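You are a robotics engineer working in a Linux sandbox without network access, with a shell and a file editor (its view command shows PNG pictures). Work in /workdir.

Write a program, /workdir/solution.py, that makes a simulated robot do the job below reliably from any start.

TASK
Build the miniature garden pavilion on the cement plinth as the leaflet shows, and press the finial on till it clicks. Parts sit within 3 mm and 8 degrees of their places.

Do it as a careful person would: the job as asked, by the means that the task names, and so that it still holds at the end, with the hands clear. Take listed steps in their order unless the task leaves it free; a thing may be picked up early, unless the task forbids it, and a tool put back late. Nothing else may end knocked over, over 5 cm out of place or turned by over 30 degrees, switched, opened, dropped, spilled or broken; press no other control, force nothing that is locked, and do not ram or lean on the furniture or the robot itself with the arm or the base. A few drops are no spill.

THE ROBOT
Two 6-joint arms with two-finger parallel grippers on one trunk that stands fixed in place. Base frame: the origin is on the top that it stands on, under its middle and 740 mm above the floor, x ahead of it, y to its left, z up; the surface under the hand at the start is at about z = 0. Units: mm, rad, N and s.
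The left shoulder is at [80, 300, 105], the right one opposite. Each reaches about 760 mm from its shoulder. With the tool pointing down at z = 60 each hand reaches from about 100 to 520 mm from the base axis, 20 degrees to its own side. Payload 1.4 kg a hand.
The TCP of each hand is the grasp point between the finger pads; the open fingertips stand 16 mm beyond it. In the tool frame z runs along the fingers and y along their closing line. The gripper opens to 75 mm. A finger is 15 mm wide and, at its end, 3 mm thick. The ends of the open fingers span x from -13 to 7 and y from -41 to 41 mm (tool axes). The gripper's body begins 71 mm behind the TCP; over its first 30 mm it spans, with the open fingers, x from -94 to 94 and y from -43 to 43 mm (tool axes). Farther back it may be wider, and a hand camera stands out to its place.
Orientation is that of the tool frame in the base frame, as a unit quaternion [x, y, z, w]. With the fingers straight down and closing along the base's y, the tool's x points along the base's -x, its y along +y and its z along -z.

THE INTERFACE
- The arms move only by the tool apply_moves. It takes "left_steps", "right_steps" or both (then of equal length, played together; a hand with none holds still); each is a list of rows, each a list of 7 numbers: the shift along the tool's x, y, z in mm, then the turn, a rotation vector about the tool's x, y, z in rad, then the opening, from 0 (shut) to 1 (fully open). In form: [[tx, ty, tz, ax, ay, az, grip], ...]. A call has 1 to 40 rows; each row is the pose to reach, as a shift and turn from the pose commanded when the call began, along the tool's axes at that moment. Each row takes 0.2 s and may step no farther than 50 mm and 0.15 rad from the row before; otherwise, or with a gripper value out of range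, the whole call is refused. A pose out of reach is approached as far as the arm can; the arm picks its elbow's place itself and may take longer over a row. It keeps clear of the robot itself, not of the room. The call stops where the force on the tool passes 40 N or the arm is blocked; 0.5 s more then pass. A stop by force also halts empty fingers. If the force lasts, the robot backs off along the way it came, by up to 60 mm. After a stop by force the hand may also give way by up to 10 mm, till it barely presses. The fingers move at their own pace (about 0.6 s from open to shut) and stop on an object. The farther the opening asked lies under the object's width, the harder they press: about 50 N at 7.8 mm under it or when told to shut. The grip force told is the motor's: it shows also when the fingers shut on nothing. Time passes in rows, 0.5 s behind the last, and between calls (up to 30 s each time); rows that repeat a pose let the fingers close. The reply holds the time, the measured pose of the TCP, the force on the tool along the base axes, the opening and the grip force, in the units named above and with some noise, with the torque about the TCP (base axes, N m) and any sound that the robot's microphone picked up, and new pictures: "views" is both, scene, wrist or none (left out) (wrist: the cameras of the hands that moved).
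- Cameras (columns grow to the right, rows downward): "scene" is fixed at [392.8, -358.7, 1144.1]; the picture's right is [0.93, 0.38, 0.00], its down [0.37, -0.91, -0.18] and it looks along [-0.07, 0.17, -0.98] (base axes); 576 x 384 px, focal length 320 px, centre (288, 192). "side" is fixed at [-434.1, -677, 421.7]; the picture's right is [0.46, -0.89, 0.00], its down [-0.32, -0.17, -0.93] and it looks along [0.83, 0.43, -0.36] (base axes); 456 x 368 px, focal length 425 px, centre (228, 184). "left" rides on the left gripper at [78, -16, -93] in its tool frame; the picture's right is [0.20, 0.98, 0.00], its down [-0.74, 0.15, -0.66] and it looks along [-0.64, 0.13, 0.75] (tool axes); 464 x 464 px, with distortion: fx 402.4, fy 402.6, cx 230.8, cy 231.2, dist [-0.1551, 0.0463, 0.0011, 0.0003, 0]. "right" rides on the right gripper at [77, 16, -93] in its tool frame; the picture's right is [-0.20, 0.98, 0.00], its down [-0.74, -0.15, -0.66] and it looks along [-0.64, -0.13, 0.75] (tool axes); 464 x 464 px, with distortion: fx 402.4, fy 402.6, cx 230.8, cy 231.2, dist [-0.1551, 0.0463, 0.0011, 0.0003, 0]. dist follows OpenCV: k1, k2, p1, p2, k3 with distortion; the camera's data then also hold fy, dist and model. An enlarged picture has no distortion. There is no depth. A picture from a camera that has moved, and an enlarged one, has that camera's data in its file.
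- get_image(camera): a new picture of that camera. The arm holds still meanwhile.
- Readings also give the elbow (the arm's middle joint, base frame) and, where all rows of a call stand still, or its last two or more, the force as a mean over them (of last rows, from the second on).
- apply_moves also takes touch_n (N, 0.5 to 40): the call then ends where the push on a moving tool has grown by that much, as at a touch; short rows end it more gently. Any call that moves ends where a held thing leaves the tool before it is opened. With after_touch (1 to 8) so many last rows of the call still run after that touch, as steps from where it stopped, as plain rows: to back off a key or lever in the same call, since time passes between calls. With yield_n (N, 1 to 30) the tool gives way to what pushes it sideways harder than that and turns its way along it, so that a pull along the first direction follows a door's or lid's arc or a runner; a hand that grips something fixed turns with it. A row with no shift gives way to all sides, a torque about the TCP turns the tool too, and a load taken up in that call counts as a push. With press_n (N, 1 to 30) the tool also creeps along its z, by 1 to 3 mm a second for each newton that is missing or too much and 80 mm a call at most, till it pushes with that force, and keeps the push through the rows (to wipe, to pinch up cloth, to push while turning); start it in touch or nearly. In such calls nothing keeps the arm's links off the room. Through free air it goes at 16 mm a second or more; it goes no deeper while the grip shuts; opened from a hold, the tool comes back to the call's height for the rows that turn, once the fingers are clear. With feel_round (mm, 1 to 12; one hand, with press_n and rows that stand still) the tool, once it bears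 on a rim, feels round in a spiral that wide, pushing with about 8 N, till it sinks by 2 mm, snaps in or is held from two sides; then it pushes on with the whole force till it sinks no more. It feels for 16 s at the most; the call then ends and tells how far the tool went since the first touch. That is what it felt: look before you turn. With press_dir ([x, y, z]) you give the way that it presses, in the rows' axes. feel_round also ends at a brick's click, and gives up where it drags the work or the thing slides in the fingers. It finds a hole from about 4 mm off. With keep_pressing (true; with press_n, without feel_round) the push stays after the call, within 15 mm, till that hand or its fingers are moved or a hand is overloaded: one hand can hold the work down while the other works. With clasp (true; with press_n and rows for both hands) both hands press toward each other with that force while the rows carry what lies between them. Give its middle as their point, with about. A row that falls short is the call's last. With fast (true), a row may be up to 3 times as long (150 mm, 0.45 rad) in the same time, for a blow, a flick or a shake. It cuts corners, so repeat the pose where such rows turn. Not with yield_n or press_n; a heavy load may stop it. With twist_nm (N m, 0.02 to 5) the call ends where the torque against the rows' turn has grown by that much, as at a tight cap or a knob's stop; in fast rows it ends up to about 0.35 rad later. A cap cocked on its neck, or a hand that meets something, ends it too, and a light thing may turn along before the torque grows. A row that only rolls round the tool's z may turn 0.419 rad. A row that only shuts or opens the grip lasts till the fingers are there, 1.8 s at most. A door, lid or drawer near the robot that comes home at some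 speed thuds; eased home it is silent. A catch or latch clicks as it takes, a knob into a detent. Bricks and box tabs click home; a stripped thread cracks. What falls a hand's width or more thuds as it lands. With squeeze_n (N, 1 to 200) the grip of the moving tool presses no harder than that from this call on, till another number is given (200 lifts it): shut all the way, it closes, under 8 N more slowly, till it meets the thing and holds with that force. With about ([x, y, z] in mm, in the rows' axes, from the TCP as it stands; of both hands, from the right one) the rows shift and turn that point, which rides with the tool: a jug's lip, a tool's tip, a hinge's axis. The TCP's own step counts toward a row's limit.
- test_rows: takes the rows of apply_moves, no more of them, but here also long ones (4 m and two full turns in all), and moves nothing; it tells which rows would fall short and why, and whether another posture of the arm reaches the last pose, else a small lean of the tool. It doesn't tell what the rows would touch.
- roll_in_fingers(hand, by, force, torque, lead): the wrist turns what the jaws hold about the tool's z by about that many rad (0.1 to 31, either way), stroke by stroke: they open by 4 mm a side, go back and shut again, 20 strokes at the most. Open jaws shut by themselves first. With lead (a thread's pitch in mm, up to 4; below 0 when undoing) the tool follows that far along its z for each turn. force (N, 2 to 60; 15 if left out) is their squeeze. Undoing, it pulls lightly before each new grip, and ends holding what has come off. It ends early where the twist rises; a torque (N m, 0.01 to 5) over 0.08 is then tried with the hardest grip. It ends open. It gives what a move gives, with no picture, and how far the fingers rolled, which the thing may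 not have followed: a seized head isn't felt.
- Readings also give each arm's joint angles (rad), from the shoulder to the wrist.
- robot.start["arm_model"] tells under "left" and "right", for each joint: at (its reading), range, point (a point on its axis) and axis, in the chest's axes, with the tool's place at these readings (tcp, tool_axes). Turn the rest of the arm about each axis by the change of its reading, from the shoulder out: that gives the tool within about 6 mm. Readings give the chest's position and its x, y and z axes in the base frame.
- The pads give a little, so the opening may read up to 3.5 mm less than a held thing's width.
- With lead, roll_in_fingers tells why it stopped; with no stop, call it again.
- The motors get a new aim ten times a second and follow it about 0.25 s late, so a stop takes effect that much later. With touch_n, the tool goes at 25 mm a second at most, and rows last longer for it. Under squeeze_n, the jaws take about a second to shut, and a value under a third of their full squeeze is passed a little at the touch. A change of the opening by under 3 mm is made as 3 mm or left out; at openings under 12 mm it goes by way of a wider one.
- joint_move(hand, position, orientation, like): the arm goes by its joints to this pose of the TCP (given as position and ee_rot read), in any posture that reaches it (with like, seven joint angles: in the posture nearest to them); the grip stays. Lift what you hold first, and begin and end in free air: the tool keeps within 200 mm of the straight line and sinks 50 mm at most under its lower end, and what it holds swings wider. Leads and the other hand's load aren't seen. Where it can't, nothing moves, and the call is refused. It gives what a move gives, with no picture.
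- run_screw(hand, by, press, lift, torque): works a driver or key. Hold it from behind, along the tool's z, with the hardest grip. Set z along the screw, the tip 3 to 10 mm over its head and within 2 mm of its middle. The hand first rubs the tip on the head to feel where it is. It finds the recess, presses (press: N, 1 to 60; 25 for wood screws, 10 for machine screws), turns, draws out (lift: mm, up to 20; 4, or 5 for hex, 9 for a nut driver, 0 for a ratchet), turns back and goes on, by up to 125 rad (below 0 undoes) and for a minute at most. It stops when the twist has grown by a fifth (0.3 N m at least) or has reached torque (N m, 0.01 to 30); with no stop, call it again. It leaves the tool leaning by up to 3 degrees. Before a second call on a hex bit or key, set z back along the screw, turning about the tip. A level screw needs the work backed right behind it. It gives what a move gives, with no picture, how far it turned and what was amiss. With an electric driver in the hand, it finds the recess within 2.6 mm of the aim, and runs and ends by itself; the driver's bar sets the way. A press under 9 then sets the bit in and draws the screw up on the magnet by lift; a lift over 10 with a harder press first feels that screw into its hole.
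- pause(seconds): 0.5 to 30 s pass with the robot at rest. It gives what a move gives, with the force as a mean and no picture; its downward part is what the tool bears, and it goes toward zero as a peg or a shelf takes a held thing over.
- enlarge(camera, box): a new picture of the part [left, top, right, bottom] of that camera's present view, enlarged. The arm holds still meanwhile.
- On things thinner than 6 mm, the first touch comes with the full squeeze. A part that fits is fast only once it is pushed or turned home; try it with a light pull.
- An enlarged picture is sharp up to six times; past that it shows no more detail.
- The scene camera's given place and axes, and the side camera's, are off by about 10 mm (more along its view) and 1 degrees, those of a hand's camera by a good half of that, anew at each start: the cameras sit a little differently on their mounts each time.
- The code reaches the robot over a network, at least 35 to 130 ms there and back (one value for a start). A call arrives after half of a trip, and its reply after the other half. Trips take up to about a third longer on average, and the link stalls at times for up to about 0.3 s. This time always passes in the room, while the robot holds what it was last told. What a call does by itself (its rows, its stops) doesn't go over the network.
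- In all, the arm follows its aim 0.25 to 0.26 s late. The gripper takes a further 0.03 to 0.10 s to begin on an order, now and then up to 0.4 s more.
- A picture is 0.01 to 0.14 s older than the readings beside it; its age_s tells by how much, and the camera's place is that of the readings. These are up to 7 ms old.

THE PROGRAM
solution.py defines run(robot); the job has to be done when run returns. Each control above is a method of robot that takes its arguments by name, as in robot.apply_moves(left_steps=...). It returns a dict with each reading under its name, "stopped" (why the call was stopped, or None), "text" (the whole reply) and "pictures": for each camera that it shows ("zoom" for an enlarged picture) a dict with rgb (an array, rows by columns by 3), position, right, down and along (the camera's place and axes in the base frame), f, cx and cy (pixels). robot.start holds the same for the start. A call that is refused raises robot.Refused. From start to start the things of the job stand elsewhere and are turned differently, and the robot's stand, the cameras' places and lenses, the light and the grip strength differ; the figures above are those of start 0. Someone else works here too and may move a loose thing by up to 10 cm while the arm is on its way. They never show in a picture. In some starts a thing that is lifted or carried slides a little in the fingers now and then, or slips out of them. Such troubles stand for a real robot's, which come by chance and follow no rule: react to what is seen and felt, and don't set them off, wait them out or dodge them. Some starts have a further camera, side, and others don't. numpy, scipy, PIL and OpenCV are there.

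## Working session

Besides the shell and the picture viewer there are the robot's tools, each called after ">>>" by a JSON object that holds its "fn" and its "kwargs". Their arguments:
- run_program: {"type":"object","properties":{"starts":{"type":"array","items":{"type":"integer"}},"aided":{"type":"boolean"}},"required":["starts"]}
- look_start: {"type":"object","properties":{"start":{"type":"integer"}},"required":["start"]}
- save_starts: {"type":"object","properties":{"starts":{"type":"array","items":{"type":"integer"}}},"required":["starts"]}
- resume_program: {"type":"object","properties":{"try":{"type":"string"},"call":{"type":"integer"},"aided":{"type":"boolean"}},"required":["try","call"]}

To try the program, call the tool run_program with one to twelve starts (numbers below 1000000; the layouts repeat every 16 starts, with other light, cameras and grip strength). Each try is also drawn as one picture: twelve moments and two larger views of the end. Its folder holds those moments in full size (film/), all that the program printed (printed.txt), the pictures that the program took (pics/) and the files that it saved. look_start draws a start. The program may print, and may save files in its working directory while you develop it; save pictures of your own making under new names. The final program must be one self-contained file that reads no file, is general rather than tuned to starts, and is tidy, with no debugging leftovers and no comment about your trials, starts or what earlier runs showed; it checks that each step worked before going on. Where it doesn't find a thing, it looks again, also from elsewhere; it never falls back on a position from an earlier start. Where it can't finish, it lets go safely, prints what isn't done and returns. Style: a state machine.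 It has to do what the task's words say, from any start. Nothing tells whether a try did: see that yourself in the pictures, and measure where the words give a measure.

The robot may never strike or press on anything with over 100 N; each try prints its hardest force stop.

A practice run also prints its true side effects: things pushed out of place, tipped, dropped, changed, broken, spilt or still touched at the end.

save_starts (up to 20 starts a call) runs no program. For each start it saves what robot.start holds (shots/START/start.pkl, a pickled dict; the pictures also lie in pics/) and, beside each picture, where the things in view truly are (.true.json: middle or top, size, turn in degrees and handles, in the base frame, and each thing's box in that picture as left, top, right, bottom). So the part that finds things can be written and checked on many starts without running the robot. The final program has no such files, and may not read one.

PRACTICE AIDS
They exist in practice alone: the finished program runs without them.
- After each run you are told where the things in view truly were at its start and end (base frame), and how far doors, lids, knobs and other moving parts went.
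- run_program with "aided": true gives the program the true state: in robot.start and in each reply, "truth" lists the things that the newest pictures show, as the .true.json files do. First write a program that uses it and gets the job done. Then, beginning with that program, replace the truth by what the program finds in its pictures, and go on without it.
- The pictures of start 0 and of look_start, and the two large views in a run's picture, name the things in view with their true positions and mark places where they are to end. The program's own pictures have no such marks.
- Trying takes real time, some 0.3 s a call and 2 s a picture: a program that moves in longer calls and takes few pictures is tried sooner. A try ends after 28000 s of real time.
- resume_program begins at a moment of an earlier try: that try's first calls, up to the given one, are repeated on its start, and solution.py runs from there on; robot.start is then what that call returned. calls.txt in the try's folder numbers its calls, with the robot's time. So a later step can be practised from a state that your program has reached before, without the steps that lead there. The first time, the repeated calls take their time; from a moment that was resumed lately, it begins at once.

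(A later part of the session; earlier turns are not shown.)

```bash
cd /workdir; sed -n 300,540p src/80_job.py; cat src/75_pull.py
```

```text
        self.check_hold()
        path = rising(arm, target @ inverse(part.local), 4)
        arm.move(np.vstack([path[::-1], arm.solve(shifted(target, -2.5 * Z) @ inverse(part.local))]), 6, 4)
        self.let_go(4)
        self.world.lay(part, part.T, 3, 6)
        self.look(arm, part)
        return self.choose

    # -- putting a part in ----------------------------------------------------------

    def over_rim(self, height):
        """The part's pose at this height over where it first meets its seat."""
        errand = self.errand
        seat = nearest_equal(errand.part.kind, self.world.seat(errand.place), errand.put)
        return shifted(seat, Z * (errand.place.depth + height))

    def height(self):
        return self.errand.part.T[2, 3] - self.over_rim(0)[2, 3]

    def lever(self):
        """How far the part sinks for each radian of the shoulder."""
        return length((self.errand.part.T[:3, 3] - self.errand.arm.chain.base)[:2]) - 20

    def seat_things(self):
        """The plinth, the parts that make the errand's seat, and its part."""
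        world, errand = self.world, self.errand
        return [world.plinth, *(part for part in world.parts if part.place and part.kind is errand.place.on), errand.part]

    def watch(self):
        """Looks at the part and its seat with the other hand's camera; returns what it says of the part."""
        place = self.errand.place
        rim = carry(self.world.seat(place), Z * place.depth / 2)
        return self.watcher and self.look(self.watcher, *self.seat_things(), point=rim, radius=place.kind.shape.radius + 55)

    def look_at_seat(self):
        self.watch()
        self.check_hold(*self.seat_things()[:-1])

    def bring(self):
        """Carries the part to just over its seat."""
        arm, part = self.errand.arm, self.errand.part
        self.make_way_for(arm)
        self.go(arm, rising(arm, self.over_rim(5) @ inverse(part.local), 5)[-1])
        self.look_at_seat()
        if self.seen[self.world.plinth] is False and not any(self.seen[thing] for thing in self.seen if thing is not part):
            raise Lost("the plinth is not where it was")
        arm.move(rising(arm, self.over_rim(5) @ inverse(part.local), 5)[:-4:-1], 10)
        self.look_at_seat()
        return self.post_watcher

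    def post_watcher(self):
        """Brings the other hand's camera to where it sees the part and its seat from the side."""
        world, arm = self.world, self.errand.arm
        idle = world.other(arm)
        for posture in islice(world.side_views(arm, self.seat_things()), 3):
            self.watcher = idle
            self.go(idle, posture)
            if self.look(idle, world.plinth, point=world.plinth.middle, radius=210) and self.watch():
                break
        self.check_hold(*self.seat_things()[:-1])
        return self.hover

    def foot_miss(self, T):
        """How far to the side of its seat the part's foot is at its worst corner, if the part has the pose T."""
        corners = self.errand.part.shape.corners
        foot = corners[corners[:, 2] < 3]
        return np.linalg.norm((carry(T, foot) - carry(self.over_rim(0), foot))[:, :2], axis=1).max()

    def is_guided(self):
        """Whether the part is below the rim of its seat and in line with it."""
        part = self.errand.part
        return self.height() < -2.5 and self.foot_miss(part.T) < 4 and lean_of(inverse(self.over_rim(0)) @ part.T) < 5 * DEG

    def hover(self):
        """Lines the part up so that a dip of the shoulder alone lands it in its seat."""
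        arm, part, held_up = self.errand.arm, self.errand.part, 0
        for attempt in range(10):
            goal = arm.solve(self.over_rim(0) @ inverse(part.local)) - self.DIP * self.HOVER / self.lever()
            arm.run_up(goal)
            held_up = held_up + 1 if arm.tool.T[2, 3] > arm.tool_at(goal)[2, 3] + 3 else 0
            self.look_at_seat()
            if held_up == 3:
                return self.withdraw
            self.miss = self.foot_miss(arm.tool_at(arm.q + self.DIP * self.height() / self.lever()) @ part.local)
            if self.miss < 0.7 + 0.12 * attempt and not held_up:
                break
        return self.dip

    def dip(self):
        """Lowers the part by the shoulder, and leans on it lightly if it stays on the rim."""
        arm, part = self.errand.arm, self.errand.part
        arm.play(np.linspace(arm.aim, arm.aim + self.DIP * (self.height() + self.PLUNGE) / self.lever(), 7)[1:])
        for _ in range(3):
            if 2.5 > self.height() > -3.5:
                arm.play([arm.aim + arm.lean(part.middle, -2.5 * Z)] * 3)
        self.look_at_seat()
        return self.sink if self.is_guided() else self.withdraw

    def withdraw(self):
        """Lifts the part off its seat for another attempt, in which it is taken to lie nearer to the camera or farther."""
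        errand, arm, part = self.errand, self.errand.arm, self.errand.part
        if self.world.clicked:
            return self.release
        arm.relax()
        column = shifted(part.T, Z * np.linspace(0, max(12 - self.height(), 6), 8)[1:, None])
        arm.move(arm.solve(column @ inverse(part.local)), 4)
        arm.anchor()
        arm.forget_lag()
        if errand.attempts == len(self.DEPTH_STEPS):
            raise Trouble(f"the {part.kind.name} does not go into its place")
        ray = np.r_[unit(part.shape.middle - carry(inverse(part.T), arm.camera.T[:3, 3])), 0, 0, 0]
        part.change(ray * self.DEPTH_STEPS[errand.attempts])
        part.loosen(4 * np.outer(ray, ray))
        errand.attempts += 1
        self.look_at_seat()
        return self.hover

    def sink(self):
        """Lowers the part, which its seat now guides; down a long groove, it looks on the way."""
        arm, part = self.errand.arm, self.errand.part
        depth = self.errand.place.depth - self.errand.drop
        for goal in [stop for stop in (18, 45) if stop < depth - 8] + [depth + 2, depth + 6]:
            heights = np.linspace(self.height(), -goal, int(abs(self.height() + goal) / 8) + 3)[1:]
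            arm.move(arm.solve(np.array([self.over_rim(height) for height in heights]) @ inverse(part.local)), 3, 3)
            self.look_at_seat()
            if self.height() < 2 - depth or not self.is_guided():
                break
        if self.height() > -0.6 * depth or not self.is_guided():
            return self.withdraw
        return self.press if part.kind is FINIAL and 0 <= self.errand.grasp.tilt <= 70 else self.release

    def press(self):
        """Presses the finial down ever harder, without letting it stray, till it clicks."""
        arm, point = self.errand.arm, self.errand.part.middle
        arm.relax()
        start, aim = arm.q, arm.aim
        J = arm.chain.jacobian(start + arm.joints.offsets, point)
        for force in np.arange(2, 50, 2):
            if self.world.clicked or length(arm.reply[arm.side + "_contact_force"]) > 32:
                break
            if arm.play(np.linspace(arm.aim, aim + arm.lean(point, -force * Z), 4)[1:]):
                break
            aim = aim - 0.6 * np.linalg.solve(J, J @ (arm.q - start) * [1, 1, 0, 1, 1, 1])
        return self.release

    def release(self):
        world, part, place = self.world, self.errand.part, self.errand.place
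        seat = self.over_rim(-place.depth)
        self.let_go(place.depth + 5 - self.errand.drop)
        part.reset(world.plinth, inverse(world.plinth.T) @ seat, spread((0.7, 0.7, 1), 1.2))
        part.sunk = place.depth
        world.plinth.loosen(on_top(world.plinth.T, 0.7, 0.4, 0.01))
        return self.check

    def check(self):
        """Sees whether the part that was just let go sits in its place."""
        world, arm, part, place = self.world, self.errand.arm, self.errand.part, self.errand.place
        seen, postures = bool(self.watch()), viewpoints(arm, world.room(arm, now=True), part.middle, 220, 320, 3)
        seen |= bool(self.look(arm, *self.seat_things()))
        while postures and not (seen and world.sits(part, place)):
            self.go(arm, postures.pop())
            seen |= bool(self.look(arm, *self.seat_things()))
        if not (seen or world.clicked):
            print(f"The {part.kind.name} is not to be seen in its place.")
            world.let_fall(part, place)
            return self.trace
        if world.clicked or world.sits(part, place) and part.kind is not FINIAL:
            part.reset(world.plinth, nearest_equal(part.kind, part.local, place.T), part.covariance(world.plinth))
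            part.place, part.astray, self.tries = place, False, 0
            print(f"The {part.kind.name} is in its place.")
        else:
            self.shunned.append((arm, self.errand.grasp))
        return self.choose

    # -- when things go wrong, and the end -------------------------------------------

    def recover(self):
        """Lifts the hand clear, with its part if it still holds it, so that the work can be planned anew."""
        world, errand, dropped = self.world, self.errand, False
        if errand:
            arm, part = errand.arm, errand.part
            if arm.held and (world.clicked or errand.grasp in BULB_GRASPS):
                return self.release
            arm.relax()
            if arm.held:
                arm.grip(0)
                dropped = arm.gap < errand.grasp.width / 2
            elif errand.grasp and arm.gap < errand.grasp.width + PUT_PLAY:
                arm.grip(min(errand.grasp.width + PUT_PLAY, FULL_GAP))
            if dropped:
                arm.held = None
                world.let_fall(part, errand.place)
            elif errand.grasp:
                self.shunned.append((arm, errand.grasp))
            column = arm.solve(shifted(arm.tool.T, Z * np.arange(0, 130, 5)[:, None]))
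            column = column[np.isfinite(column).all(1)]
            self.rise(arm, 5 * np.isinf(world.room(arm).cost(arm, column, arm.opening, self.load(arm))).sum() + 1)
            arm.anchor()
        return self.put_away if self.tries >= self.MOST_TRIES else self.trace if dropped else self.survey

    def trace(self):
        """Looks from several sides for a part that has left the fingers, around where it fell."""
        world, arm, part, place = self.world, self.errand.arm, self.errand.part, self.errand.place
        self.make_way_for(arm)
        arm.grip(FULL_GAP)
        for q in viewpoints(arm, world.room(arm), part.middle, 260, 360, 4):
            self.go(arm, q)
            self.look(arm, world.plinth, world.rack)
            if not part.known or world.observe(part, self.view) is False:
                world.find(part, self.view, part.kind.rests)
        return self.survey if not part.known else self.check if place and world.sits(part, place) else self.choose

    def put_away(self):
        """Sets down what a hand still holds, and folds the arms away."""
        world = self.world
        for arm in world.arms:
            if arm.held:
                self.errand = plan_set_down(world, arm.held)
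                if self.errand:
                    return self.set_down
        self.fold_away()
        return self.report

    def report(self):
        filled = [part.place for part in self.world.parts]
        missing = [place.kind.name for step in LEAFLET_STEPS for place in step if place not in filled]
        print("Not put in place: " + ", ".join(missing) if missing else "The pavilion is built, and the finial has clicked on.")


def run(robot):
    Job(robot).run()


# ----------------------------------------------------------------------------
# A panel that stands square across the arm's reach, and far, can't be put in.
# Then the plinth is drawn a little nearer and turned, by its empty sockets.
# ----------------------------------------------------------------------------

PLINTH_MIDDLE = flat_pose(0, -15)
MOST_SHIFT, MOST_TURN = 42.0, 26 * DEG
SLIDING_RADIUS, PULL_PLAY = 95.0, 5.0


def panel_costs(world, middles):
    """What the hardest panel would cost with the plinth's middle at each of these poses, once the posts stand in it."""
    plinth, here, costs = world.plinth, world.plinth.local, []
    used = [part for part in world.parts if part.known and part.kind is POST]
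    posts, panels = LEAFLET_STEPS[2], LEAFLET_STEPS[3] + LEAFLET_STEPS[4]
    for part in used:
        part.known = False
    picks = {(arm, kind): np.min([pick_costs(world, arm, part)[0] for part in world.parts if part.kind is kind], 0)
             for arm in world.arms for kind in (SCREEN, RAILING)}
    for middle in middles:
        plinth.local = middle @ inverse(PLINTH_MIDDLE)
        costs.append(max(min(np.min(picks[arm, place.kind] + put_costs(world, arm, place, posts)[0]) for arm in world.arms) for place in panels))
    plinth.local = here
    for part in used:
        part.known = True
    return np.array(costs)


def plinth_fits(room, middles):
    """Whether the plinth is clear of other things with its middle at each of these poses."""
    corners = rectangle(164, 194)
    outline = at_height(np.linspace(corners, np.roll(corners, 1, 0), 20).reshape(-1, 2), 6)
    return room.freedom(carry(middles, outline), 1) > 0


def better_stand(world):
    """The pose for the plinth's middle, close to the present one, at which the panels are easiest to put in."""
    here, room = world.plinth.T @ PLINTH_MIDDLE, world.room(world.arms[0], without=[world.plinth])
    inward = unit(min((arm.chain.base - here[:3, 3] for arm in world.arms), key=length) * [1, 1, 0])
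    moves = np.array([(shift, degrees) for shift in (0, 17, 34) for degrees in (-23, -16, 0, 16, 23)])
    middles = shifted(here @ flat_pose(0, 0, 0, moves[:, 1] * DEG), inward * moves[:, :1])
    costs = np.where(plinth_fits(room, middles), panel_costs(world, middles) + np.abs(moves) @ [1 / 25, 1 / 25], np.inf)
    return middles[costs.argmin()] if np.isfinite(costs.min()) else here


def dragged(middles, socket, way, steps=6):
    """The poses that the plinth's middle passes through as a socket, given from that middle, is drawn along a way."""
    passed = []
    for _ in range(steps):
        arm = (middles[..., :3, :3] @ socket[..., None])[..., 0] * [1, 1, 0]
        angle = np.cross(arm, way / steps)[..., 2] / (SLIDING_RADIUS ** 2 + (arm ** 2).sum(-1))
        middles = pose(spin(Z, angle) @ middles[..., :3, :3], middles[..., :3, 3] + way / steps - angle[..., None] * np.cross(Z, arm))
        passed.append(middles)
    return np.stack(passed, -3)


class Pull:
    """One pull on the plinth with shut fingers. pick: the tool's pose in the plinth's frame, just over the socket."""
    grasp = None

    def __init__(self, arm, part, pick, socket, way):
        self.arm, self.part, self.pick, self.socket, self.way = arm, part, pick, socket, way


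def plan_pull(world, origin, goal):
    """The first of the two pulls that bring the plinth's middle nearest to goal without straying far from origin."""
    plinth, pulls = world.plinth, []
    for corner in at_height(CORNERS, TIER + 4):
        R = tool_axes(np.arange(4)[:, None] * np.pi / 2, np.arange(0, 31, 10) * DEG).reshape(-1, 3, 3)
        picks = pose(R, corner - R @ (16 * Z))
        costs = np.array([approach_costs(arm, world.room(arm), plinth.T @ picks, 4, 0) for arm in world.arms]) - 8 * R[:, 2, 2]
        side, k = np.unravel_index(costs.argmin(), costs.shape)
        arm, ways = world.arms[side], np.vstack([at_height(circle(r, n=16), 0) for r in (12, 24, 36, 50)])
        ends = arm.solve(shifted((plinth.T @ picks[k])[None].repeat(len(ways), 0), ways - 11 * Z))
        free = np.isfinite(costs.min() + arm.chain.strain(ends))
        free[free] = np.isfinite(world.room(arm, without=[plinth]).cost(arm, ends[free], 0))
        pulls += [Pull(arm, plinth, picks[k], corner - PLINTH_MIDDLE[:3, 3], way) for way in ways[free]]
    if not pulls:
        return None

    def apart(A, B):
        return np.linalg.norm(A[..., :2, 3] - B[:2, 3], axis=-1), np.arccos(np.clip(A[..., :3, 0] @ B[:3, 0], -1, 1))

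    def miss(middles):
        shift, angle = apart(middles, goal)
        return np.hypot(shift, 200 * angle)

    sockets, ways = np.array([pull.socket for pull in pulls]), np.array([pull.way for pull in pulls])
    first = dragged((plinth.T @ PLINTH_MIDDLE)[None].repeat(len(pulls), 0), sockets, ways)
    second = dragged(first[:, -1:].repeat(len(pulls), 1), sockets, ways, 3)[:, :, -1]
    shift, angle = apart(first[:, -1], origin)
    allowed = plinth_fits(world.room(world.arms[0], without=[plinth]), first).all(1) & (shift < MOST_SHIFT) & (angle < MOST_TURN)
    scores = np.where(allowed, np.minimum(miss(first[:, -1]), miss(second).min(1) + 4) + 0.3 * miss(first[:, -1]), np.inf)
    return pulls[scores.argmin()] if scores.min() < 1.3 * miss(plinth.T @ PLINTH_MIDDLE) - 10 else None
```

```bash
cd /workdir; cat src/60_world.py; cat dev/spy.py dev/ck.py; ls runs | tail -20
```

```text
# ----------------------------------------------------------------------------
# The things on the table: keeping track of them, and finding them anew.
# ----------------------------------------------------------------------------

def level_grid(low, high, cell, z):
    return np.stack(np.meshgrid(np.arange(low[0], high[0], cell), np.arange(low[1], high[1], cell), z, indexing="ij"), -1)[:, :, 0]


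def on_top(T, shift, degrees, play=0.1):
    """The covariance of a pose T that is unsure along the top, and by play against it."""
    return in_axes(T[:3, :3], spread((shift, shift, play), (play, play, degrees)))


def about_pads(T, covariance):
    """A covariance given at the finger pads along the tool's axes, for a thing with the pose T in the tool."""
    A = adjoint(inverse(T) @ pose(p=PAD))
    return A @ covariance @ A.T


class World:
    REACH = np.array([(-100.0, -900.0), (900.0, 900.0)])
    MAST = Shape().block(circle(40, n=12), 0, 900).block(circle(62, n=12), 0, 45)
    ARM_BASE = Shape().block(square(90, -20), 0, 110).block(rectangle(80, 210, -35), 0, 12)

    def __init__(self, robot):
        self.robot, self.belief, self.sounds = robot, Belief(), []
        self.arms = [Arm(robot, self.belief, side, self.sounds) for side in ("left", "right")]
        self.scene = Frame(self.belief, None, told_pose(robot.start["pictures"]["scene"]), spread((7, 7, 13), 0.8))
        self.leaflet, self.plinth, self.rack = [Thing(self.belief, kind) for kind in (LEAFLET, PLINTH, RACK)]
        self.parts = [Thing(self.belief, place.kind) for step in LEAFLET_STEPS for place in step]
        self.things = [self.leaflet, self.plinth, self.rack] + sorted(self.parts, key=lambda part: -part.shape.radius)
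        self.fixtures = [(self.MAST, np.eye(4))] + [(self.ARM_BASE, flat_pose(*arm.chain.base[:2])) for arm in self.arms]
        self.overview, self.loaded = None, False

    @property
    def clicked(self):
        """Whether the finial was heard to click on, and not to pop off again."""
        return bool(self.sounds) and self.sounds[-1] != "pop"

    def held(self, thing):
        return any(arm.held is thing for arm in self.arms)

    def top(self):
        """The corners of the table top, as far as it shows or things stand on it."""
        if self.overview is None:
            return self.REACH
        grid = level_grid(*self.REACH, 10, 0)
        blue = cv2.morphologyEx(self.overview.at(self.overview.mask(TOP), grid), cv2.MORPH_OPEN, np.ones((7, 7))) > 0.5
        corners = [carry(thing.T, thing.shape.corners) for thing in self.things if thing.known]
        points = np.vstack([grid[blue], *corners, *(each - 100 * Y for each in corners)])
        return np.array([points.min(0)[:2], points.max(0)[:2]])

    def other(self, arm):
        return next(each for each in self.arms if each is not arm)

    def room(self, arm, without=(), extra=(), now=False):
        """What this arm has to keep clear of, with the other one where it now is, or at home. Walls bound the top ahead and to the right."""
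        bodies = [(thing.shape, thing.T) for thing in self.things if thing.known and not self.held(thing) and thing not in without]
        other, ((_, right), (far, left)) = self.other(arm), self.top()
        spheres = other.balls(other.q if now else other.HOME)
        if now and other.held:
            spheres = np.vstack([spheres, carry(other.held.T, other.held.shape.skin[:15])])
        nearest = np.linalg.norm(arm.balls(arm.q)[:, None] - spheres, axis=2).min()
        return Room(self.fixtures + bodies + list(extra), [(-380, right + 30), (far, left + 150)], spheres, min(130, nearest - 25))

    def ground(self, points):
        """How high the top, or the plinth or the holder on it, is under these points."""
        heights = np.zeros(points.shape[:-1])
        for support in self.plinth, self.rack:
            local = carry(inverse(support.T), points)
            for corners in support.shape.solids * support.known:
                inside = ((local > corners.min(0)) & (local < corners.max(0)))[..., :2].all(-1)
                heights = np.maximum(heights, inside * corners[:, 2].max())
        return heights

    def headroom(self, thing):
        return self.room(self.arms[0], without=[thing]).headroom(carry(thing.T, thing.shape.skin))

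    def side_views(self, arm, things):
        """Postures in which the other hand's camera sees these things well and from another side than this arm's, the best first."""
        idle, point = self.other(arm), things[-1].middle
        covers = [(thing.shape, thing.T) for thing in self.things if thing.known] + arm.covers()

        def merit(q):
            eye = (idle.tool_at(q) @ idle.camera.local)[:3, 3]
            shown = 0
            for thing in things:
                points = carry(thing.T, thing.shape.skin[::3])
                hidden = [shape.hides(carry(inverse(T), points), carry(inverse(T), eye)) for shape, T in covers]
                shown += np.sqrt(1 - np.any(hidden, 0).mean()) * (1 if thing is things[-1] else 1 / (len(things) - 1))
            ray = unit(eye - point)
            return 6 * shown - length(eye - point) / 300 - (ray @ unit(arm.camera.T[:3, 3] - point)) ** 2 - ray[2] ** 2

        room, usual = self.room(idle, now=True), self.room(idle, now=True)
        for room.apart in 185, 155, 130:
            postures = sorted(viewpoints(idle, room, point, 280, 700, 16, aslant=True), key=merit, reverse=True)
            yield from (q for q in postures[:6] if route(idle, usual, q) is not None)

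    def seat(self, place):
        """A place's pose in the room, going by where the parts that hold it there have come to stand."""
        holders = [part for part in self.parts if part.place and part.kind is place.on
                   and length((part.place.T - place.T)[:2, 3]) < 75]
        if not holders:
            return self.plinth.T @ place.T
        marks = [(0, 0, 90)] if place.on is POST else at_height(CORNERS, place.T[2, 3] - holders[0].place.T[2, 3])
        ideal = np.vstack([carry(part.place.T, marks) for part in holders])
        real = np.vstack([carry(part.local, marks) for part in holders])
        a, b = [(points - points.mean(0))[:, :2] @ [1, 1j] for points in (ideal, real)]
        fitted = flat_pose(*real.mean(0), np.angle(b @ a.conj())) @ flat_pose(*-ideal.mean(0))
        return self.plinth.T @ fitted @ place.T

    def sits(self, part, place):
        """Whether a part is down in its seat, which leaves it no play to the sides."""
        off = gap(nearest_equal(part.kind, self.seat(place), part.T), part.T)
        return part.known and length(off[:2]) < 4.5 and abs(off[2]) < (5 if part.kind is FINIAL else 2.7) and length(off[3:]) < 4.5 * DEG

    def sight(self, thing, view, covered=True):
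        """The thing as it is expected in the view, with all that may hide it."""
        back, beside, before = inverse(view.camera.T), [], []
        for other in self.things * covered:
            in_line = Balls(other.middle[None], other.shape.radius).hides(thing.middle[None], view.camera.T[:3, 3], thing.shape.radius)
            if other is thing or not other.known or not in_line[0]:
                continue
            if self.held(thing) or self.held(other):
                before.append((other.shape, back @ other.T, 0.5))
            else:
                beside.append((other.shape, inverse(thing.T) @ other.T, -0.12))
        for arm in self.arms:
            if view.camera is arm.camera:
                before.append((gripper_shape(round(arm.gap)), back @ arm.tool.T, 0.8))
            elif view.camera is self.scene:
                before.append((Balls(arm.balls(arm.q), 45), back, 0))
            elif thing is arm.held:
                beside += [(shape, inverse(thing.T) @ T, 1) for shape, T in arm.covers()]
            else:
                before += [(shape, back @ T, 2) for shape, T in arm.covers()]
        return Sight(view, thing.shape, back @ thing.T, thing.covariance(view.camera), beside, before)

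    def take_in(self, frame, sight):
        noise = 0.08 + 0.22 * length(sight.T[:3, 3]) / min(sight.view.f, 900) + 4 * (frame is self.leaflet)
        floor = spread(noise, max(noise / sight.shape.radius / DEG, 0.06))
        same_spot = self.held(frame) and frame.parent is sight.view.camera.parent
        ray = (1 if same_spot else 0.25) * (sight.shape.middle - inverse(sight.T)[:3, 3]) / sight.shape.radius
        floor[:3, :3] += np.outer(ray, ray)
        self.belief.learn(frame, sight.view.camera, sight.T, sight.information, sight.pull, floor)

    def doubts(self, thing, view):
        """How a thing may have been disturbed since it was last seen. Each entry: the covariance of that,
        the merit under which the expected pose is doubted, and the merit that another pose has to reach."""
        if self.held(thing):
            play, least = about_pads(thing.local, spread((4, 0.4, 4), (1.5, 7, 1.5))), 0.55 if thing.parent is view.camera.parent else 0.7
            return [(play, 0.8, least), (5 * play, 0.45, max(least, 0.62))]
        if thing.parent is None:
            return [(on_top(thing.T, 8, 5), 0.8, 0.55)]
        if thing.astray:
            return [(spread(3, (5, 5, 15)), 0.8, 0.55)]
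        return [(spread((1, 1, 2.5), (2.5, 2.5, 1)), 0.55 if thing.parent is self.rack else 0.75, 0.55)]

    def observe(self, thing, view):
        """Learns from the view. True: the thing is there; False: it is not; None: the view can't tell."""
        sight, colour = self.sight(thing, view), thing.kind.colour
        if sight.sample() < 14:
            return None
        in_sight, added = sight.shares(colour)[0], spread(0, 0)
        sight.search()
        there = sight.is_of(colour) or sight.merit > 0.47 and len(sight.points) > 80
        for play, enough, least in self.doubts(thing, view):
            if sight.merit < enough:
                wide = Sight(view, thing.shape, sight.expected, thing.covariance(view.camera) + play, sight.beside, sight.before).search()
                if wide.merit > max(sight.merit + 0.12, least) and wide.evidence > sight.evidence and wide.is_of(colour):
                    sight, added, there = wide, play, True
        if there:
            thing.loosen(added)
            self.take_in(thing, sight)
            return True
        return False if in_sight > 0.25 else None

    def observe_fingers(self, arm, view):
        """Learns how the camera sits on the hand."""
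        sight = Sight(view, gripper_shape(round(arm.gap, 1)), inverse(arm.camera.local), arm.tool.covariance(arm.camera))
        if sight.search().merit > 0.5:
            self.take_in(arm.tool, sight)

    def spots(self, kind, view):
        """Where the view shows a patch of this kind's colour and size that nothing else accounts for."""
        mask, back = view.mask(kind.colour).copy(), inverse(view.camera.T)
        taken = [carry(thing.T, thing.shape.corners) for thing in self.things
                 if thing.known and (thing is self.leaflet or thing.kind.colour.is_like(kind.colour))]
        taken += [carry(T, solid) for shape, T in self.fixtures for solid in shape.solids]
        disc = at_height(circle(42, n=12), 0) @ back[:3, :3]
        taken += [ball + disc for arm in self.arms if view.camera is not arm.camera for ball in arm.balls(arm.q)]
        for corners in taken:
            if (carry(back, corners)[:, 2] > 10).all():
                outline = cv2.convexHull(view.project(carry(back, corners)).astype(np.int32))
                cv2.polylines(cv2.fillConvexPoly(mask, outline, 0), [outline], True, 0, 4)
        cell = max(kind.shape.radius / 8, 2.5)
        grid = level_grid(*(self.top() + (0 if kind is LEAFLET else [[25], [-25]])), cell, min(kind.shape.middle[2], 15))
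        grid[..., 2] += self.ground(grid)
        level, size = view.at(mask, grid), kind.shape.radius / cell
        score = np.subtract(*(cv2.GaussianBlur(level, (0, 0), size * k, borderType=cv2.BORDER_CONSTANT) for k in (0.65, 1.2)))
        peaks = (score == cv2.dilate(score, np.ones((int(size) + 2,) * 2))) & (score > max(0.015, 0.2 * score.max()))
        return grid[peaks][np.argsort(-score[peaks])[:6]]

    def close_up(self, view, point, radius):
        """A sharper view of something that shows too small in the scene camera's."""
        seen = carry(inverse(view.camera.T), point)
        if view.camera is not self.scene or radius * view.f / seen[2] > 40:
            return view
        box = box_around(self.robot.start["pictures"]["scene"], seen, 0)
        return View(self.robot.enlarge(camera="scene", box=box)["pictures"]["zoom"], self.scene)

    def raised(self, thing, T):
        """Whether a part at T lies on the plinth or the holder, or against them."""
        return thing in self.parts and self.ground(carry(T, thing.shape.skin)).any()

    def trial(self, thing, view, T, covariance, count, draws):
        """Searches for a thing near the pose T; returns how sure it is to be there, and the sight."""
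        thing.reset(None, T, covariance)
        sight = self.sight(thing, view).search(count, draws)
        in_sight, coloured = sight.shares(thing.kind.colour)
        apart = max(sight.apartness(thing.kind.colour) / 0.5, 0.85 * self.raised(thing, T))
        return sight.merit * min(1, len(sight.points) / 25, in_sight / 0.5, coloured / 0.4, apart), sight

    def find(self, thing, whole, rests):
        """Searches all of a view for a thing that lies in one of these ways, and first where it may have fallen."""
        kind, radius = thing.kind, thing.shape.radius
        self.lose(thing)
        last, last_yaw = (thing.parent, thing.local, thing.covariance(thing.parent)), yaw_of(thing.T)
        tried = [self.trial(thing, self.close_up(whole, T[:3, 3], radius), T, spread(6, 8), 4, 120) for T in thing.fallen]
        spots = list(self.spots(kind, whole))
        for T in thing.fallen[-1:]:
            near = carry(T, kind.shape.middle) + at_height(np.vstack([(0, 0), circle(24, n=6), circle(46, n=11)]), 0)
            spots += [(x, y, z) for (x, y, _), z in zip(near, self.ground(near)) if z]
        for spot in map(np.array, spots):
            if any(merit > 0.75 for merit, _ in tried):
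                break
            view, guesses = self.close_up(whole, spot, radius), []
            for rest in rests:
                for yaw in kind.yaws(rest, last_yaw):
                    T = flat_pose(*spot[:2], self.ground(spot[None])[0], yaw) @ rest
                    thing.reset(None, T, on_top(T, 2 + radius / 5, 6))
                    guesses += [(score, view.camera.T @ T) for score, T in self.sight(thing, view, False).guesses(1)]
            for _, T in sorted(guesses, key=lambda each: -each[0])[:5]:
                tried.append(self.trial(thing, view, T, on_top(T, 2 + radius / 40, 5, 6 if self.raised(thing, T) else 1), 1, 12))
        merit, sight = max(tried, key=lambda each: each[0], default=(0, None))
        if merit <= 0.5:
            thing.reset(*last)
            return False
        T = whole.camera.T @ sight.T
        if self.raised(thing, T):
            support = min(self.plinth, self.rack, key=lambda support: length(support.middle - T[:3, 3]))
            thing.reset(support, inverse(support.T) @ T, spread(4, 6))
            thing.known, thing.sunk = True, max(-self.headroom(thing), 0)
        else:
            self.lay(thing, T, 100, 30)
        self.take_in(thing, sight)
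        thing.astray = thing.parent is not None
        return True

    def lay(self, thing, T, shift, degrees):
        """Takes a thing to lie on the top, in the way that is nearest to T."""
        T, rest = max(((equal, rest) for equal in thing.kind.equals(T) for rest in thing.kind.rests), key=lambda pair: pair[0][2, :3] @ pair[1][2, :3])
        T = flat_pose(*carry(T, thing.shape.middle)[:2], 0, yaw_of(T @ inverse(rest))) @ rest
        thing.reset(None, T, on_top(T, shift, degrees, 0.1 if lean_of(rest) < 0.1 else 0.7))
        thing.known, thing.sunk = True, 0

    def lose(self, thing):
        thing.known, thing.place = False, None

    def let_fall(self, part, place):
        """Takes a part to have fallen from where it last was: straight down, or into its place if that was under it."""
        self.lose(part)
        below = shifted(part.T, -Z * max(self.headroom(part), 0))
        seats = [nearest_equal(part.kind, self.seat(place), below)] if place else []
        part.fallen = [seat for seat in seats if length((seat - below)[:2, 3]) < 15] + [below]
        part.reset(None, below, spread(6, 8))

    def review(self, view):
        """Checks all that lies loose. The plinth and the holder, which may be covered, count as moved only if they show elsewhere."""
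        for thing in self.things:
            if thing.known and thing.parent is None and self.observe(thing, view) is False:
                self.lose(thing)
                if thing in (self.plinth, self.rack):
                    self.find(thing, view, thing.kind.rests)
                    thing.known = True

    def find_missing(self, view):
        """Searches a view for all that is missing, first in the slot that it was last seen in; returns whether everything is known then."""
        for thing in self.things:
            if not thing.known and thing.parent is not None:
                thing.known = bool(self.observe(thing, view))
            if not thing.known and (self.loaded or thing.kind not in (POST, SCREEN, RAILING)):
                rests = thing.kind.rests[::-1] if thing.kind is FINIAL else thing.kind.rests
                self.find(thing, view, rests if thing.fallen else rests[:1])
                if not (thing.known or thing.fallen) and self.loaded and rests[1:]:
                    self.find(thing, view, rests[1:])
                if thing is self.rack and thing.known and not self.loaded:
                    self.load_rack(view)
        return all(thing.known for thing in self.things)

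    def load_rack(self, view):
        """Takes the posts and panels to stand in the holder, which is turned the way that shows them."""
        def redness(T):
            return sum(view.at(view.mask(RED), carry(T @ slot.T, POST.shape.skin)).mean() for slot in RACK_SLOTS if slot.kind is POST)

        T = max(RACK.equals(self.rack.T), key=redness)
        self.rack.reset(None, T, on_top(T, 20, 3))
        self.observe(self.rack, view)
        for slot in RACK_SLOTS:
            part = next(part for part in self.parts if part.kind is slot.kind and not part.known)
            part.reset(self.rack, slot.T, spread((0.6, 0.6, 0.3), (0.6, 0.6, 0.5)))
            part.known, part.sunk = True, slot.depth
        self.loaded = True

    def scene_view(self):
        """The scene camera's picture, enlarged piece by piece where it shows the table."""
        whole = self.robot.get_image(camera="scene")["pictures"]["scene"]
        view, tiles = View(whole, self.scene), []
        pixels = view.project(carry(inverse(self.scene.T), level_grid(*self.top(), 20, 30))).reshape(-1, 2)
        step = view.size // 3
        for corner in np.unique(pixels[view.contains(pixels)] // step, axis=0) * step:
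            box = np.r_[np.maximum(corner - 3, 0), np.minimum(corner + step + 3, view.size)]
            tiles.append(self.robot.enlarge(camera="scene", box=box.astype(int).tolist())["pictures"]["zoom"])
        return View(mosaic(whole, tiles, 3), self.scene)


# ---- development only: logs, overlays, checkpoints ----
import re,pickle,time,traceback,os,glob
_LOG=open('dev.txt','w');_N=[0];_T0=time.time();_SEEN=[];_U=[0];_C=[0];_LAST=[None];_SIGHTS=[]
def _say(*a): __import__("builtins").print(f'{time.time()-_T0:4.0f}',*a,file=_LOG,flush=True)
def _r(v,n=1): return ' '.join(f'{x:.{n}f}' for x in np.ravel(v)).join('()')
def _g(d): return _r(np.r_[d[:3],d[3:]/DEG])
def _wrap(cls,name,after=None,before=None):
    if not hasattr(cls,name): return
    f=getattr(cls,name)
    def g(s,*a,**k):
        c=before(s,*a,**k) if before else None
        r=f(s,*a,**k)
        if after: after(s,r,c,*a,**k)
        return r
    g.__name__=name;setattr(cls,name,g)
def _flush():
    if not _SEEN: return
    v=_SEEN[0][0].view;k=1.5 if v.size[0]<500 else 1;im=cv2.resize(v.rgb[:,:,::-1].copy(),None,fx=k,fy=k,interpolation=cv2.INTER_CUBIC)
    for s,col in _SEEN:
        s=Sight(s.view,s.shape,s.T,s.covariance,s.beside,s.before)
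        if s.sample(3/k):
            p=np.clip(np.round((s.pixels()+.5)*k-.5),0,np.array(im.shape[1::-1])-1).astype(int);im[p[:,1],p[:,0]]=col
    cv2.imwrite(f'v{v.n:03d}.jpg',im,[1,88]);_SEEN.clear()
def _mark(s,col):
    if _SEEN and _SEEN[0][0].view is not s.view: _flush()
    _SEEN.append((s,col))
def _vinit(s,r,c,*a):
    _N[0]+=1;s.n=_N[0]
    if _KEEP and s.size[0]<600: cv2.imwrite(f'r{s.n:03d}.jpg',s.rgb[:,:,::-1],[1,97,cv2.IMWRITE_JPEG_SAMPLING_FACTOR,cv2.IMWRITE_JPEG_SAMPLING_FACTOR_444])
_KEEP=True
_wrap(View,'__init__',_vinit)
def _pic(a,v,c,*x,**k):
    d=gap(a.chain.forward(c),a.chain.forward(a.q))
    if length(d[:3])>.8: _say('     picture moved',_g(d))
    v.arm=dict(side=a.side,q=a.q,aim=a.aim,held=a.held and a.held.kind.name,mount=a.told_mount,F=a.reply[a.side+'_contact_force'],gap=a.gap)
_wrap(Arm,'picture',_pic,lambda a,*x,**k:a.q)
def _srch(s,r,c,*a): _LAST[0]=s
_wrap(Sight,'search',_srch)
def _note(name,s,ok): _SIGHTS.append(dict(name=name,ok=ok,n=s.view.n,f=s.view.f,centre=s.view.centre,T=s.T,expected=s.expected,cov=s.covariance,beside=list(s.beside),before=list(s.before),merit=s.merit,camera=s.view.camera.T,info=s.information,pull=s.pull,arm=getattr(s.view,'arm',None)))
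def _took(w,r,c,f,s):
    name=getattr(getattr(f,'kind',0),'name','fingers');_note(name,s,True)
    _mark(s,(0,255,0));_say(f'    v{s.view.n}',name,f'm{s.merit:.2f} n{len(s.points)} s{s.strain:.0f}',_g(gap(s.expected,s.T)))
_wrap(World,'take_in',_took)
def _obs(w,r,c,t,v,*a):
    if r is not True and _LAST[0] is not c: s=_LAST[0];_note(t.kind.name,s,False);_mark(s,(255,0,255));_say(f'    v{v.n}',t.kind.name,r,f'm{s.merit:.2f} n{len(s.points)}',_r(s.shares(t.kind.colour),2))
_wrap(World,'observe',_obs,lambda w,t,v,*a:_LAST[0])
_wrap(World,'find',lambda w,r,c,t,v,*a:_say('   find',t.kind.name,r,_r(t.middle) if r else '',f'yaw {yaw_of(t.T)/DEG:.0f} lean {lean_of(t.T)/DEG:.0f}' if r else ''))
def _registry():
    R={}
    for n,k in globals().items():
        if isinstance(k,Kind):
            R[n]=k;R[n+'.shape']=k.shape
            for i,g in enumerate(grasps_of(k)): R[f'{n}.g{i}']=g
        elif isinstance(k,Colour): R[n]=k
    for i,g in enumerate(BULB_GRASPS): R[f'bulb{i}']=g
    for i,p in enumerate(p for s in LEAFLET_STEPS for p in s): R[f'place{i}']=p
    return R
_REG=_registry();_IDS={id(v):k for k,v in _REG.items()}
class _P(pickle.Pickler):
    def persistent_id(s,o):
        if isinstance(o,_Robot): return 'robot'
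        if isinstance(o,View): return 'none'
        if isinstance(o,type) and o.__module__==Job.__module__: return 'class:'+o.__name__
        return _IDS.get(id(o))
    def reducer_override(s,o):
        if not isinstance(o,type) and type(o).__module__==Job.__module__ and hasattr(o,'__dict__') and not callable(o):
            import copyreg
            return copyreg._reconstructor,(type(o),object,None),{k:({a:b for a,b in v.items() if a!='pictures'} if k=='reply' else v) for k,v in o.__dict__.items()}
        return NotImplemented
class _Un(pickle.Unpickler):
    def persistent_load(s,p): return s.robot if p=='robot' else None if p=='none' else globals()[p[6:]] if p.startswith('class:') else _REG.get(p)
def _state(n):
    def f(s,*a):
        _say(f'[{n}] t={max(x.reply["t"] for x in s.world.arms):.0f} call={_C[0]}')
        if n in _STATES:
            with open(f'ck{_C[0]:04d}_{n}.pkl','wb') as o: _P(o).dump((s,_N[0],s.robot.first,s.world.top()))
    return f
_STATES='trace fold_arms survey sweep calibrate choose pick bring set_down check press recover put_away report hook pull judge_plinth'.split()
for _n in _STATES: _wrap(Job,_n,None,_state(_n))
def _chosen(s,r,c):
    e=s.errand
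    if e and r.__name__ in('pick','bring','set_down'): _say('  errand',e.part.kind.name,e.arm.side,'tilt',e.grasp.tilt,'hold',_r(carry(e.grasp.T,PAD)),'cost',round(e.cost,1),'drop',e.drop,'place',_r(e.place.T[:3,3]) if e.place else None)
_wrap(Job,'choose',_chosen)
def _jp(s,r,c):
    e=s.errand
    if s.origin is not None: _say('  plinth',_g(gap(s.origin,s.world.plinth.T@PLINTH_MIDDLE)),'goal',s.stand is not None and _g(gap(s.origin,s.stand)),e and (e.arm.side,_r(e.socket),_r(e.way@s.origin[:3,:3]),round(lean_of(e.pick)/DEG)))
_wrap(Job,'judge_plinth',_jp)
_wrap(Job,'post_watcher',lambda s,r,c:_say('  watcher',s.watcher and _r(s.watcher.camera.T[:3,3]-s.errand.part.middle,0),'own',_r(s.errand.arm.camera.T[:3,3]-s.errand.part.middle,0)))
_wrap(Arm,'lean',lambda a,r,c,p,f:_say('     lean',_r(f),'lag',_r((a.aim-a.q)/DEG),'tool',_r(a.tool.T[:3,3]),_F(a)))
_wrap(Arm,'strive',lambda a,r,c,g:_say('     strive',_r(a.tool_at(g)[:3,3]-a.tool.T[:3,3]),_F(a)))
_print=print
def print(*a,**k):
    _print(*a,**k)
    if not k: _say('>>',*a)
_wrap(Job,'calibrate',lambda s,r,c:_say('  offsets',_r(s.errand.arm.joints.terms/DEG,2),'stand',_g(gap(np.eye(4),s.errand.arm.stand.local)),'hand',_g(gap(np.eye(4),s.errand.arm.hand.local)),'mount',_g(gap(s.errand.arm.told_mount,s.errand.arm.camera.local))))
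def _F(arm): return 'F'+_r(arm.reply[arm.side+'_contact_force'])
def _where(n): return lambda s,r,c:_say(f'  {n} ->{r.__name__} call={_C[0]}',_g(gap(s.over_rim(0),s.errand.part.T)),_F(s.errand.arm),f'runups {_U[0]-c} miss {s.miss:.1f}' if n=='hover' else '')
for _n in 'hover dip seek sink'.split(): _wrap(Job,_n,_where(_n),lambda s:_U[0])
def _ru(a,r,c,goal,*x): _U[0]+=1;_say('     runup',_r((a.q-goal)/DEG,2),_r(a.tool.T[:3,3]-a.tool_at(goal)[:3,3]))
_wrap(Arm,'run_up',_ru)
_wrap(Job,'reach',lambda s,r,c:_say('  around',_g(s.pad_offset()),'runups',_U[0]-c),lambda s:_U[0])
_wrap(Job,'check',lambda s,r,c:_say('  checked',_g(gap(s.errand.place.T,s.errand.part.local)),'at',_r(s.errand.part.middle)))
_wrap(Arm,'grip',lambda a,r,c,o,*x:_say('  grip',o,a.gap))
class _Robot:
    def __init__(s,r): s.r=r;s.start=r.start;s.first=r.start;s.Refused=r.Refused
    def __getattr__(s,n):
        f=getattr(s.r,n)
        def g(**k):
            r=f(**k);_C[0]+=1
            extra={a:b for a,b in r.items() if a not in s.start and a not in('truth','taken','stopped','stops so far') and not a.endswith(('mean force',)) and not any(w in a for w in('joints allow','of its own','stopped in'))}
            if re.search('sound|click|thud|hear',r.get('text','')): _say('  SOUND',[l for l in r['text'].split('\n') if re.search('sound|click|thud|hear',l)])
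            if r.get('stopped') or extra: _say('  !!',n,r.get('stopped'),extra)
            return r
        return g
def _dump():
    for s in _SIGHTS:
        for k in 'beside','before': s[k]=[(_IDS.get(id(a)) or (a.solids if isinstance(a,Shape) else (a.centres,a.radius)),T,h) for a,T,h in s[k]]
    pickle.dump(_SIGHTS,open('sights.pkl','wb'))
def _resumed(robot):
    """The job of the checkpoint named in /workdir/resume.txt, and the state to go on with."""
    name=open('/workdir/resume.txt').read().strip();u=_Un(open(name,'rb'));u.robot=robot
    job,_N[0],robot.first,top=u.load();robot.start=robot.first;_C[0]=int(name.split('ck')[-1][:4]);state=name.split('ck')[-1][5:-4]
    job.world.top=lambda:top;_IDS[id(job.world.top)]='none'
    new=Job(robot)
    for a,b in [(job,new),(job.world,new.world),*zip(job.world.arms,new.world.arms)]:
        for k,v in b.__dict__.items(): a.__dict__.setdefault(k,v)
    return job,state
def run(robot):
    spy=_Robot(robot)
    if robot.start['t']>0:
        job,state=_resumed(spy)
        job.fold_arms=(lambda:_probe(job)) if '_probe' in globals() else getattr(job,state);_IDS[id(job.fold_arms)]='none'
    else: job=Job(spy);pickle.dump({k:v for k,v in robot.start.items() if k!='pictures'},open('start.pkl','wb'))
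    try: job.run()
    except Exception: _say(traceback.format_exc());raise
    finally: _flush();_dump();_say('END',_C[0],'calls',job.tries,'tries')
from core import *
import os,types,re
def load(path):
    """offline: the job of a checkpoint"""
    src=open('/workdir/dev/spy.py').read().replace("open('dev.txt','w')","sys.stdout")
    import core
    g=vars(core)
    if '_Un' not in g: exec(src,g);g['_KEEP']=False
    path=glob.glob('/workdir/runs/'+path+'*')[0]
    robot=types.SimpleNamespace(Refused=KeyError)
    u=g['_Un'](open(path,'rb'));u.robot=robot
    job,n,first,top=u.load();robot.start=robot.first=first;job.world.top=lambda:top
    return job
024_start19
025_start32
025_start34
025_start41
025_start42
026_start34
026_start42
027_start34
028_start13
028_start42
029_start48
029_start54
029_start55
029_start59
030_start48
030_start54
030_start55
030_start56
030_start57
030_start62
```

```bash
cd /workdir; cat tools/log.sh; grep -n '>>\|!!' runs/030_start55/dev.txt | cut -c1-330; echo; grep -n '>>\|!!' runs/030_start56/dev.txt | cut -c1-250; echo; grep -n '>>\|!!' runs/030_start62/dev.txt | cut -c1-330 | head -30
```

```text
#!/bin/bash
# brief log of a run: tools/log.sh RUN [from-pattern]
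f=$(ls -d /workdir/runs/$1* | tail -1); grep -vE "^ *[0-9]+     v[0-9]+ .* m[0-9.]+ n[0-9]+ s|runup \(|picture moved|None .{1,2}hardest press of base[^,]*$|None \{.stops so far.: [0-9]+\}|\[(bring|pick|check|choose)\]|  grip [1-9]" $f/dev.txt | sed -n "/${2:-offsets}/,\$p" | sed "s|  *| |g" | cut -c1-${3:-170}
167: 140 >> The step block is in its place.
230: 196 >> The drum stool is in its place.
307: 263 >> The drum stool is in its place.
313: 269   !! apply_moves None {'right hand out of reach, approached as far as the arm can': "row 14 (row 14: the arm would meet the robot's body; short by 5.0 mm and 0.0 rad)"}
318: 272   !! apply_moves None {'right hand out of reach, approached as far as the arm can': "row 1 (row 1: the arm would meet the robot's body; short by 10.0 mm and 0.07 rad)"}
330: 284   !! apply_moves None {'right hand out of reach, approached as far as the arm can': "row 2 (row 2: the arm would meet the robot's body; short by 4.0 mm and 0.017 rad)"}
333: 285   !! apply_moves None {'right hand out of reach, approached as far as the arm can': "row 1 (row 1: the arm would meet the robot's body; short by 9.0 mm and 0.087 rad)"}
337: 288 >> reach: the fingers do not come to the miniature table
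411: 374 >> The miniature table is in its place.
485: 443 >> The grooved post is in its place.
558: 512 >> The grooved post is in its place.
646: 597 >> The grooved post is in its place.
733: 677 >> The grooved post is in its place.
855: 755 >> The lattice screen is in its place.
995: 853 >> The low railing is in its place.
1105: 937 >> The low railing is in its place.
1239:1017 >> The beam frame is in its place.
1976:1690 >> The large roof is in its place.
2033:1726 >> The small roof is in its place.
2126:1812   !! apply_moves None {'heard': 'snap'}
2133:1826 >> The finial is in its place.
2138:1828 >> The pavilion is built, and the finial has clicked on.

75:  61 >> pick: the step block is not where it was
94:  79 >> pick: the step block is not where it was
222: 170 >> The step block is in its place.
279: 219 >> The drum stool is in its place.
356: 293 >> The drum stool is in its place.
418: 342 >> The miniature table is in its place.
487: 415 >> The grooved post is in its place.
556: 469 >> The grooved post is in its place.
630: 545 >> The grooved post is in its place.
697: 598 >> The grooved post is in its place.
843: 683 >> The lattice screen is in its place.
990: 766 >> The low railing is in its place.
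1230: 899 >> The low railing is in its place.
1350: 980 >> The beam frame is in its place.
1487:1089 >> The large roof is in its place.
1571:1153 >> The small roof is in its place.
1688:1273   !! apply_moves None {'heard': 'snap'}
1693:1282 >> The finial is in its place.
1698:1283 >> The pavilion is built, and the finial has clicked on.

122:  92 >> The step block is in its place.
185: 143 >> The drum stool is in its place.
249: 193 >> The drum stool is in its place.
302: 235 >> The miniature table is in its place.
411: 393 >> The grooved post is in its place.
477: 451 >> The grooved post is in its place.
493: 468 >> calibrate: there is no free way for the left arm
569: 559 >> The grooved post is in its place.
603: 592   !! apply_moves None {'left hand out of reach, approached as far as the arm can': "row 13 (row 13: the arm would meet the robot's body; short by 6.0 mm and 0.035 rad)"}
606: 594   !! apply_moves None {'left hand out of reach, approached as far as the arm can': "row 1 (row 1: the arm would meet the robot's body; short by 6.0 mm and 0.035 rad)"}
609: 596   !! apply_moves None {'left hand out of reach, approached as far as the arm can': "row 15 (row 15: the arm would meet the robot's body; short by 4.0 mm and 0.052 rad)"}
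612: 598   !! apply_moves None {'left hand out of reach, approached as far as the arm can': "row 4 (row 4: the arm would meet the robot's body; short by 3.0 mm and 0.017 rad)"}
635: 617 >> reach: the fingers do not come to the grooved post
637: 619   !! apply_moves None {'left hand out of reach, approached as far as the arm can': 'row 12 (row 12: joint 4 at its end (1 is at the shoulder); short by 3.0 mm and 0.017 rad)'}
638: 620   !! apply_moves None {'left hand out of reach, approached as far as the arm can': 'row 5 (row 5: joint 4 at its end (1 is at the shoulder); short by 3.0 mm and 0.017 rad)'}
639: 621   !! apply_moves None {'left hand out of reach, approached as far as the arm can': 'row 8 (row 8: joint 4 at its end (1 is at the shoulder); short by 3.0 mm and 0.017 rad)'}
640: 630   !! apply_moves None {'left hand out of reach, approached as far as the arm can': 'row 2 (row 2: joint 4 at its end (1 is at the shoulder); short by 3.0 mm and 0.017 rad)'}
641: 633   !! apply_moves None {'left hand out of reach, approached as far as the arm can': "row 37 (row 37: the arm would meet the robot's body; short by 3.0 mm and 0.035 rad)"}
642: 634   !! apply_moves None {'left hand out of reach, approached as far as the arm can': "row 5 (row 5: the arm would meet the robot's body; short by 2.0 mm and 0.052 rad)"}
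643: 636   !! apply_moves None {'left hand out of reach, approached as far as the arm can': "row 5 (row 5: the arm would meet the robot's body; short by 2.0 mm and 0.07 rad)"}
644: 638   !! apply_moves None {'left hand out of reach, approached as far as the arm can': "row 5 (row 5: the arm would meet the robot's body; short by 2.0 mm and 0.07 rad)"}
645: 641   !! apply_moves None {'left hand out of reach, approached as far as the arm can': "row 5 (row 5: the arm would meet the robot's body; short by 3.0 mm and 0.07 rad)"}
646: 642   !! apply_moves None {'left hand out of reach, approached as far as the arm can': "row 19 (row 19: the arm would meet the robot's body; short by 3.0 mm and 0.052 rad)"}
647: 645   !! apply_moves None {'left hand out of reach, approached as far as the arm can': "row 35 (row 35: the arm would meet the robot's body; short by 3.0 mm and 0.052 rad)"}
648: 646   !! apply_moves None {'left hand out of reach, approached as far as the arm can': "row 8 (row 8: the arm would meet the robot's body; short by 2.0 mm and 0.052 rad)"}
649: 648   !! apply_moves None {'left hand out of reach, approached as far as the arm can': "row 8 (row 8: the arm would meet the robot's body; short by 2.0 mm and 0.052 rad)"}
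650: 651   !! apply_moves None {'left hand out of reach, approached as far as the arm can': "row 8 (row 8: the arm would meet the robot's body; short by 2.0 mm and 0.052 rad)"}
651: 654   !! apply_moves None {'left hand out of reach, approached as far as the arm can': "row 3 (row 3: the arm would meet the robot's body; short by 3.0 mm and 0.07 rad)"}
652: 654 >> recover: row 1 steps farther than a row can; nothing moved
654: 659   !! apply_moves None {'left hand out of reach, approached as far as the arm can': "row 8 (row 8: the arm would meet the robot's body; short by 2.0 mm and 0.052 rad)"}
```

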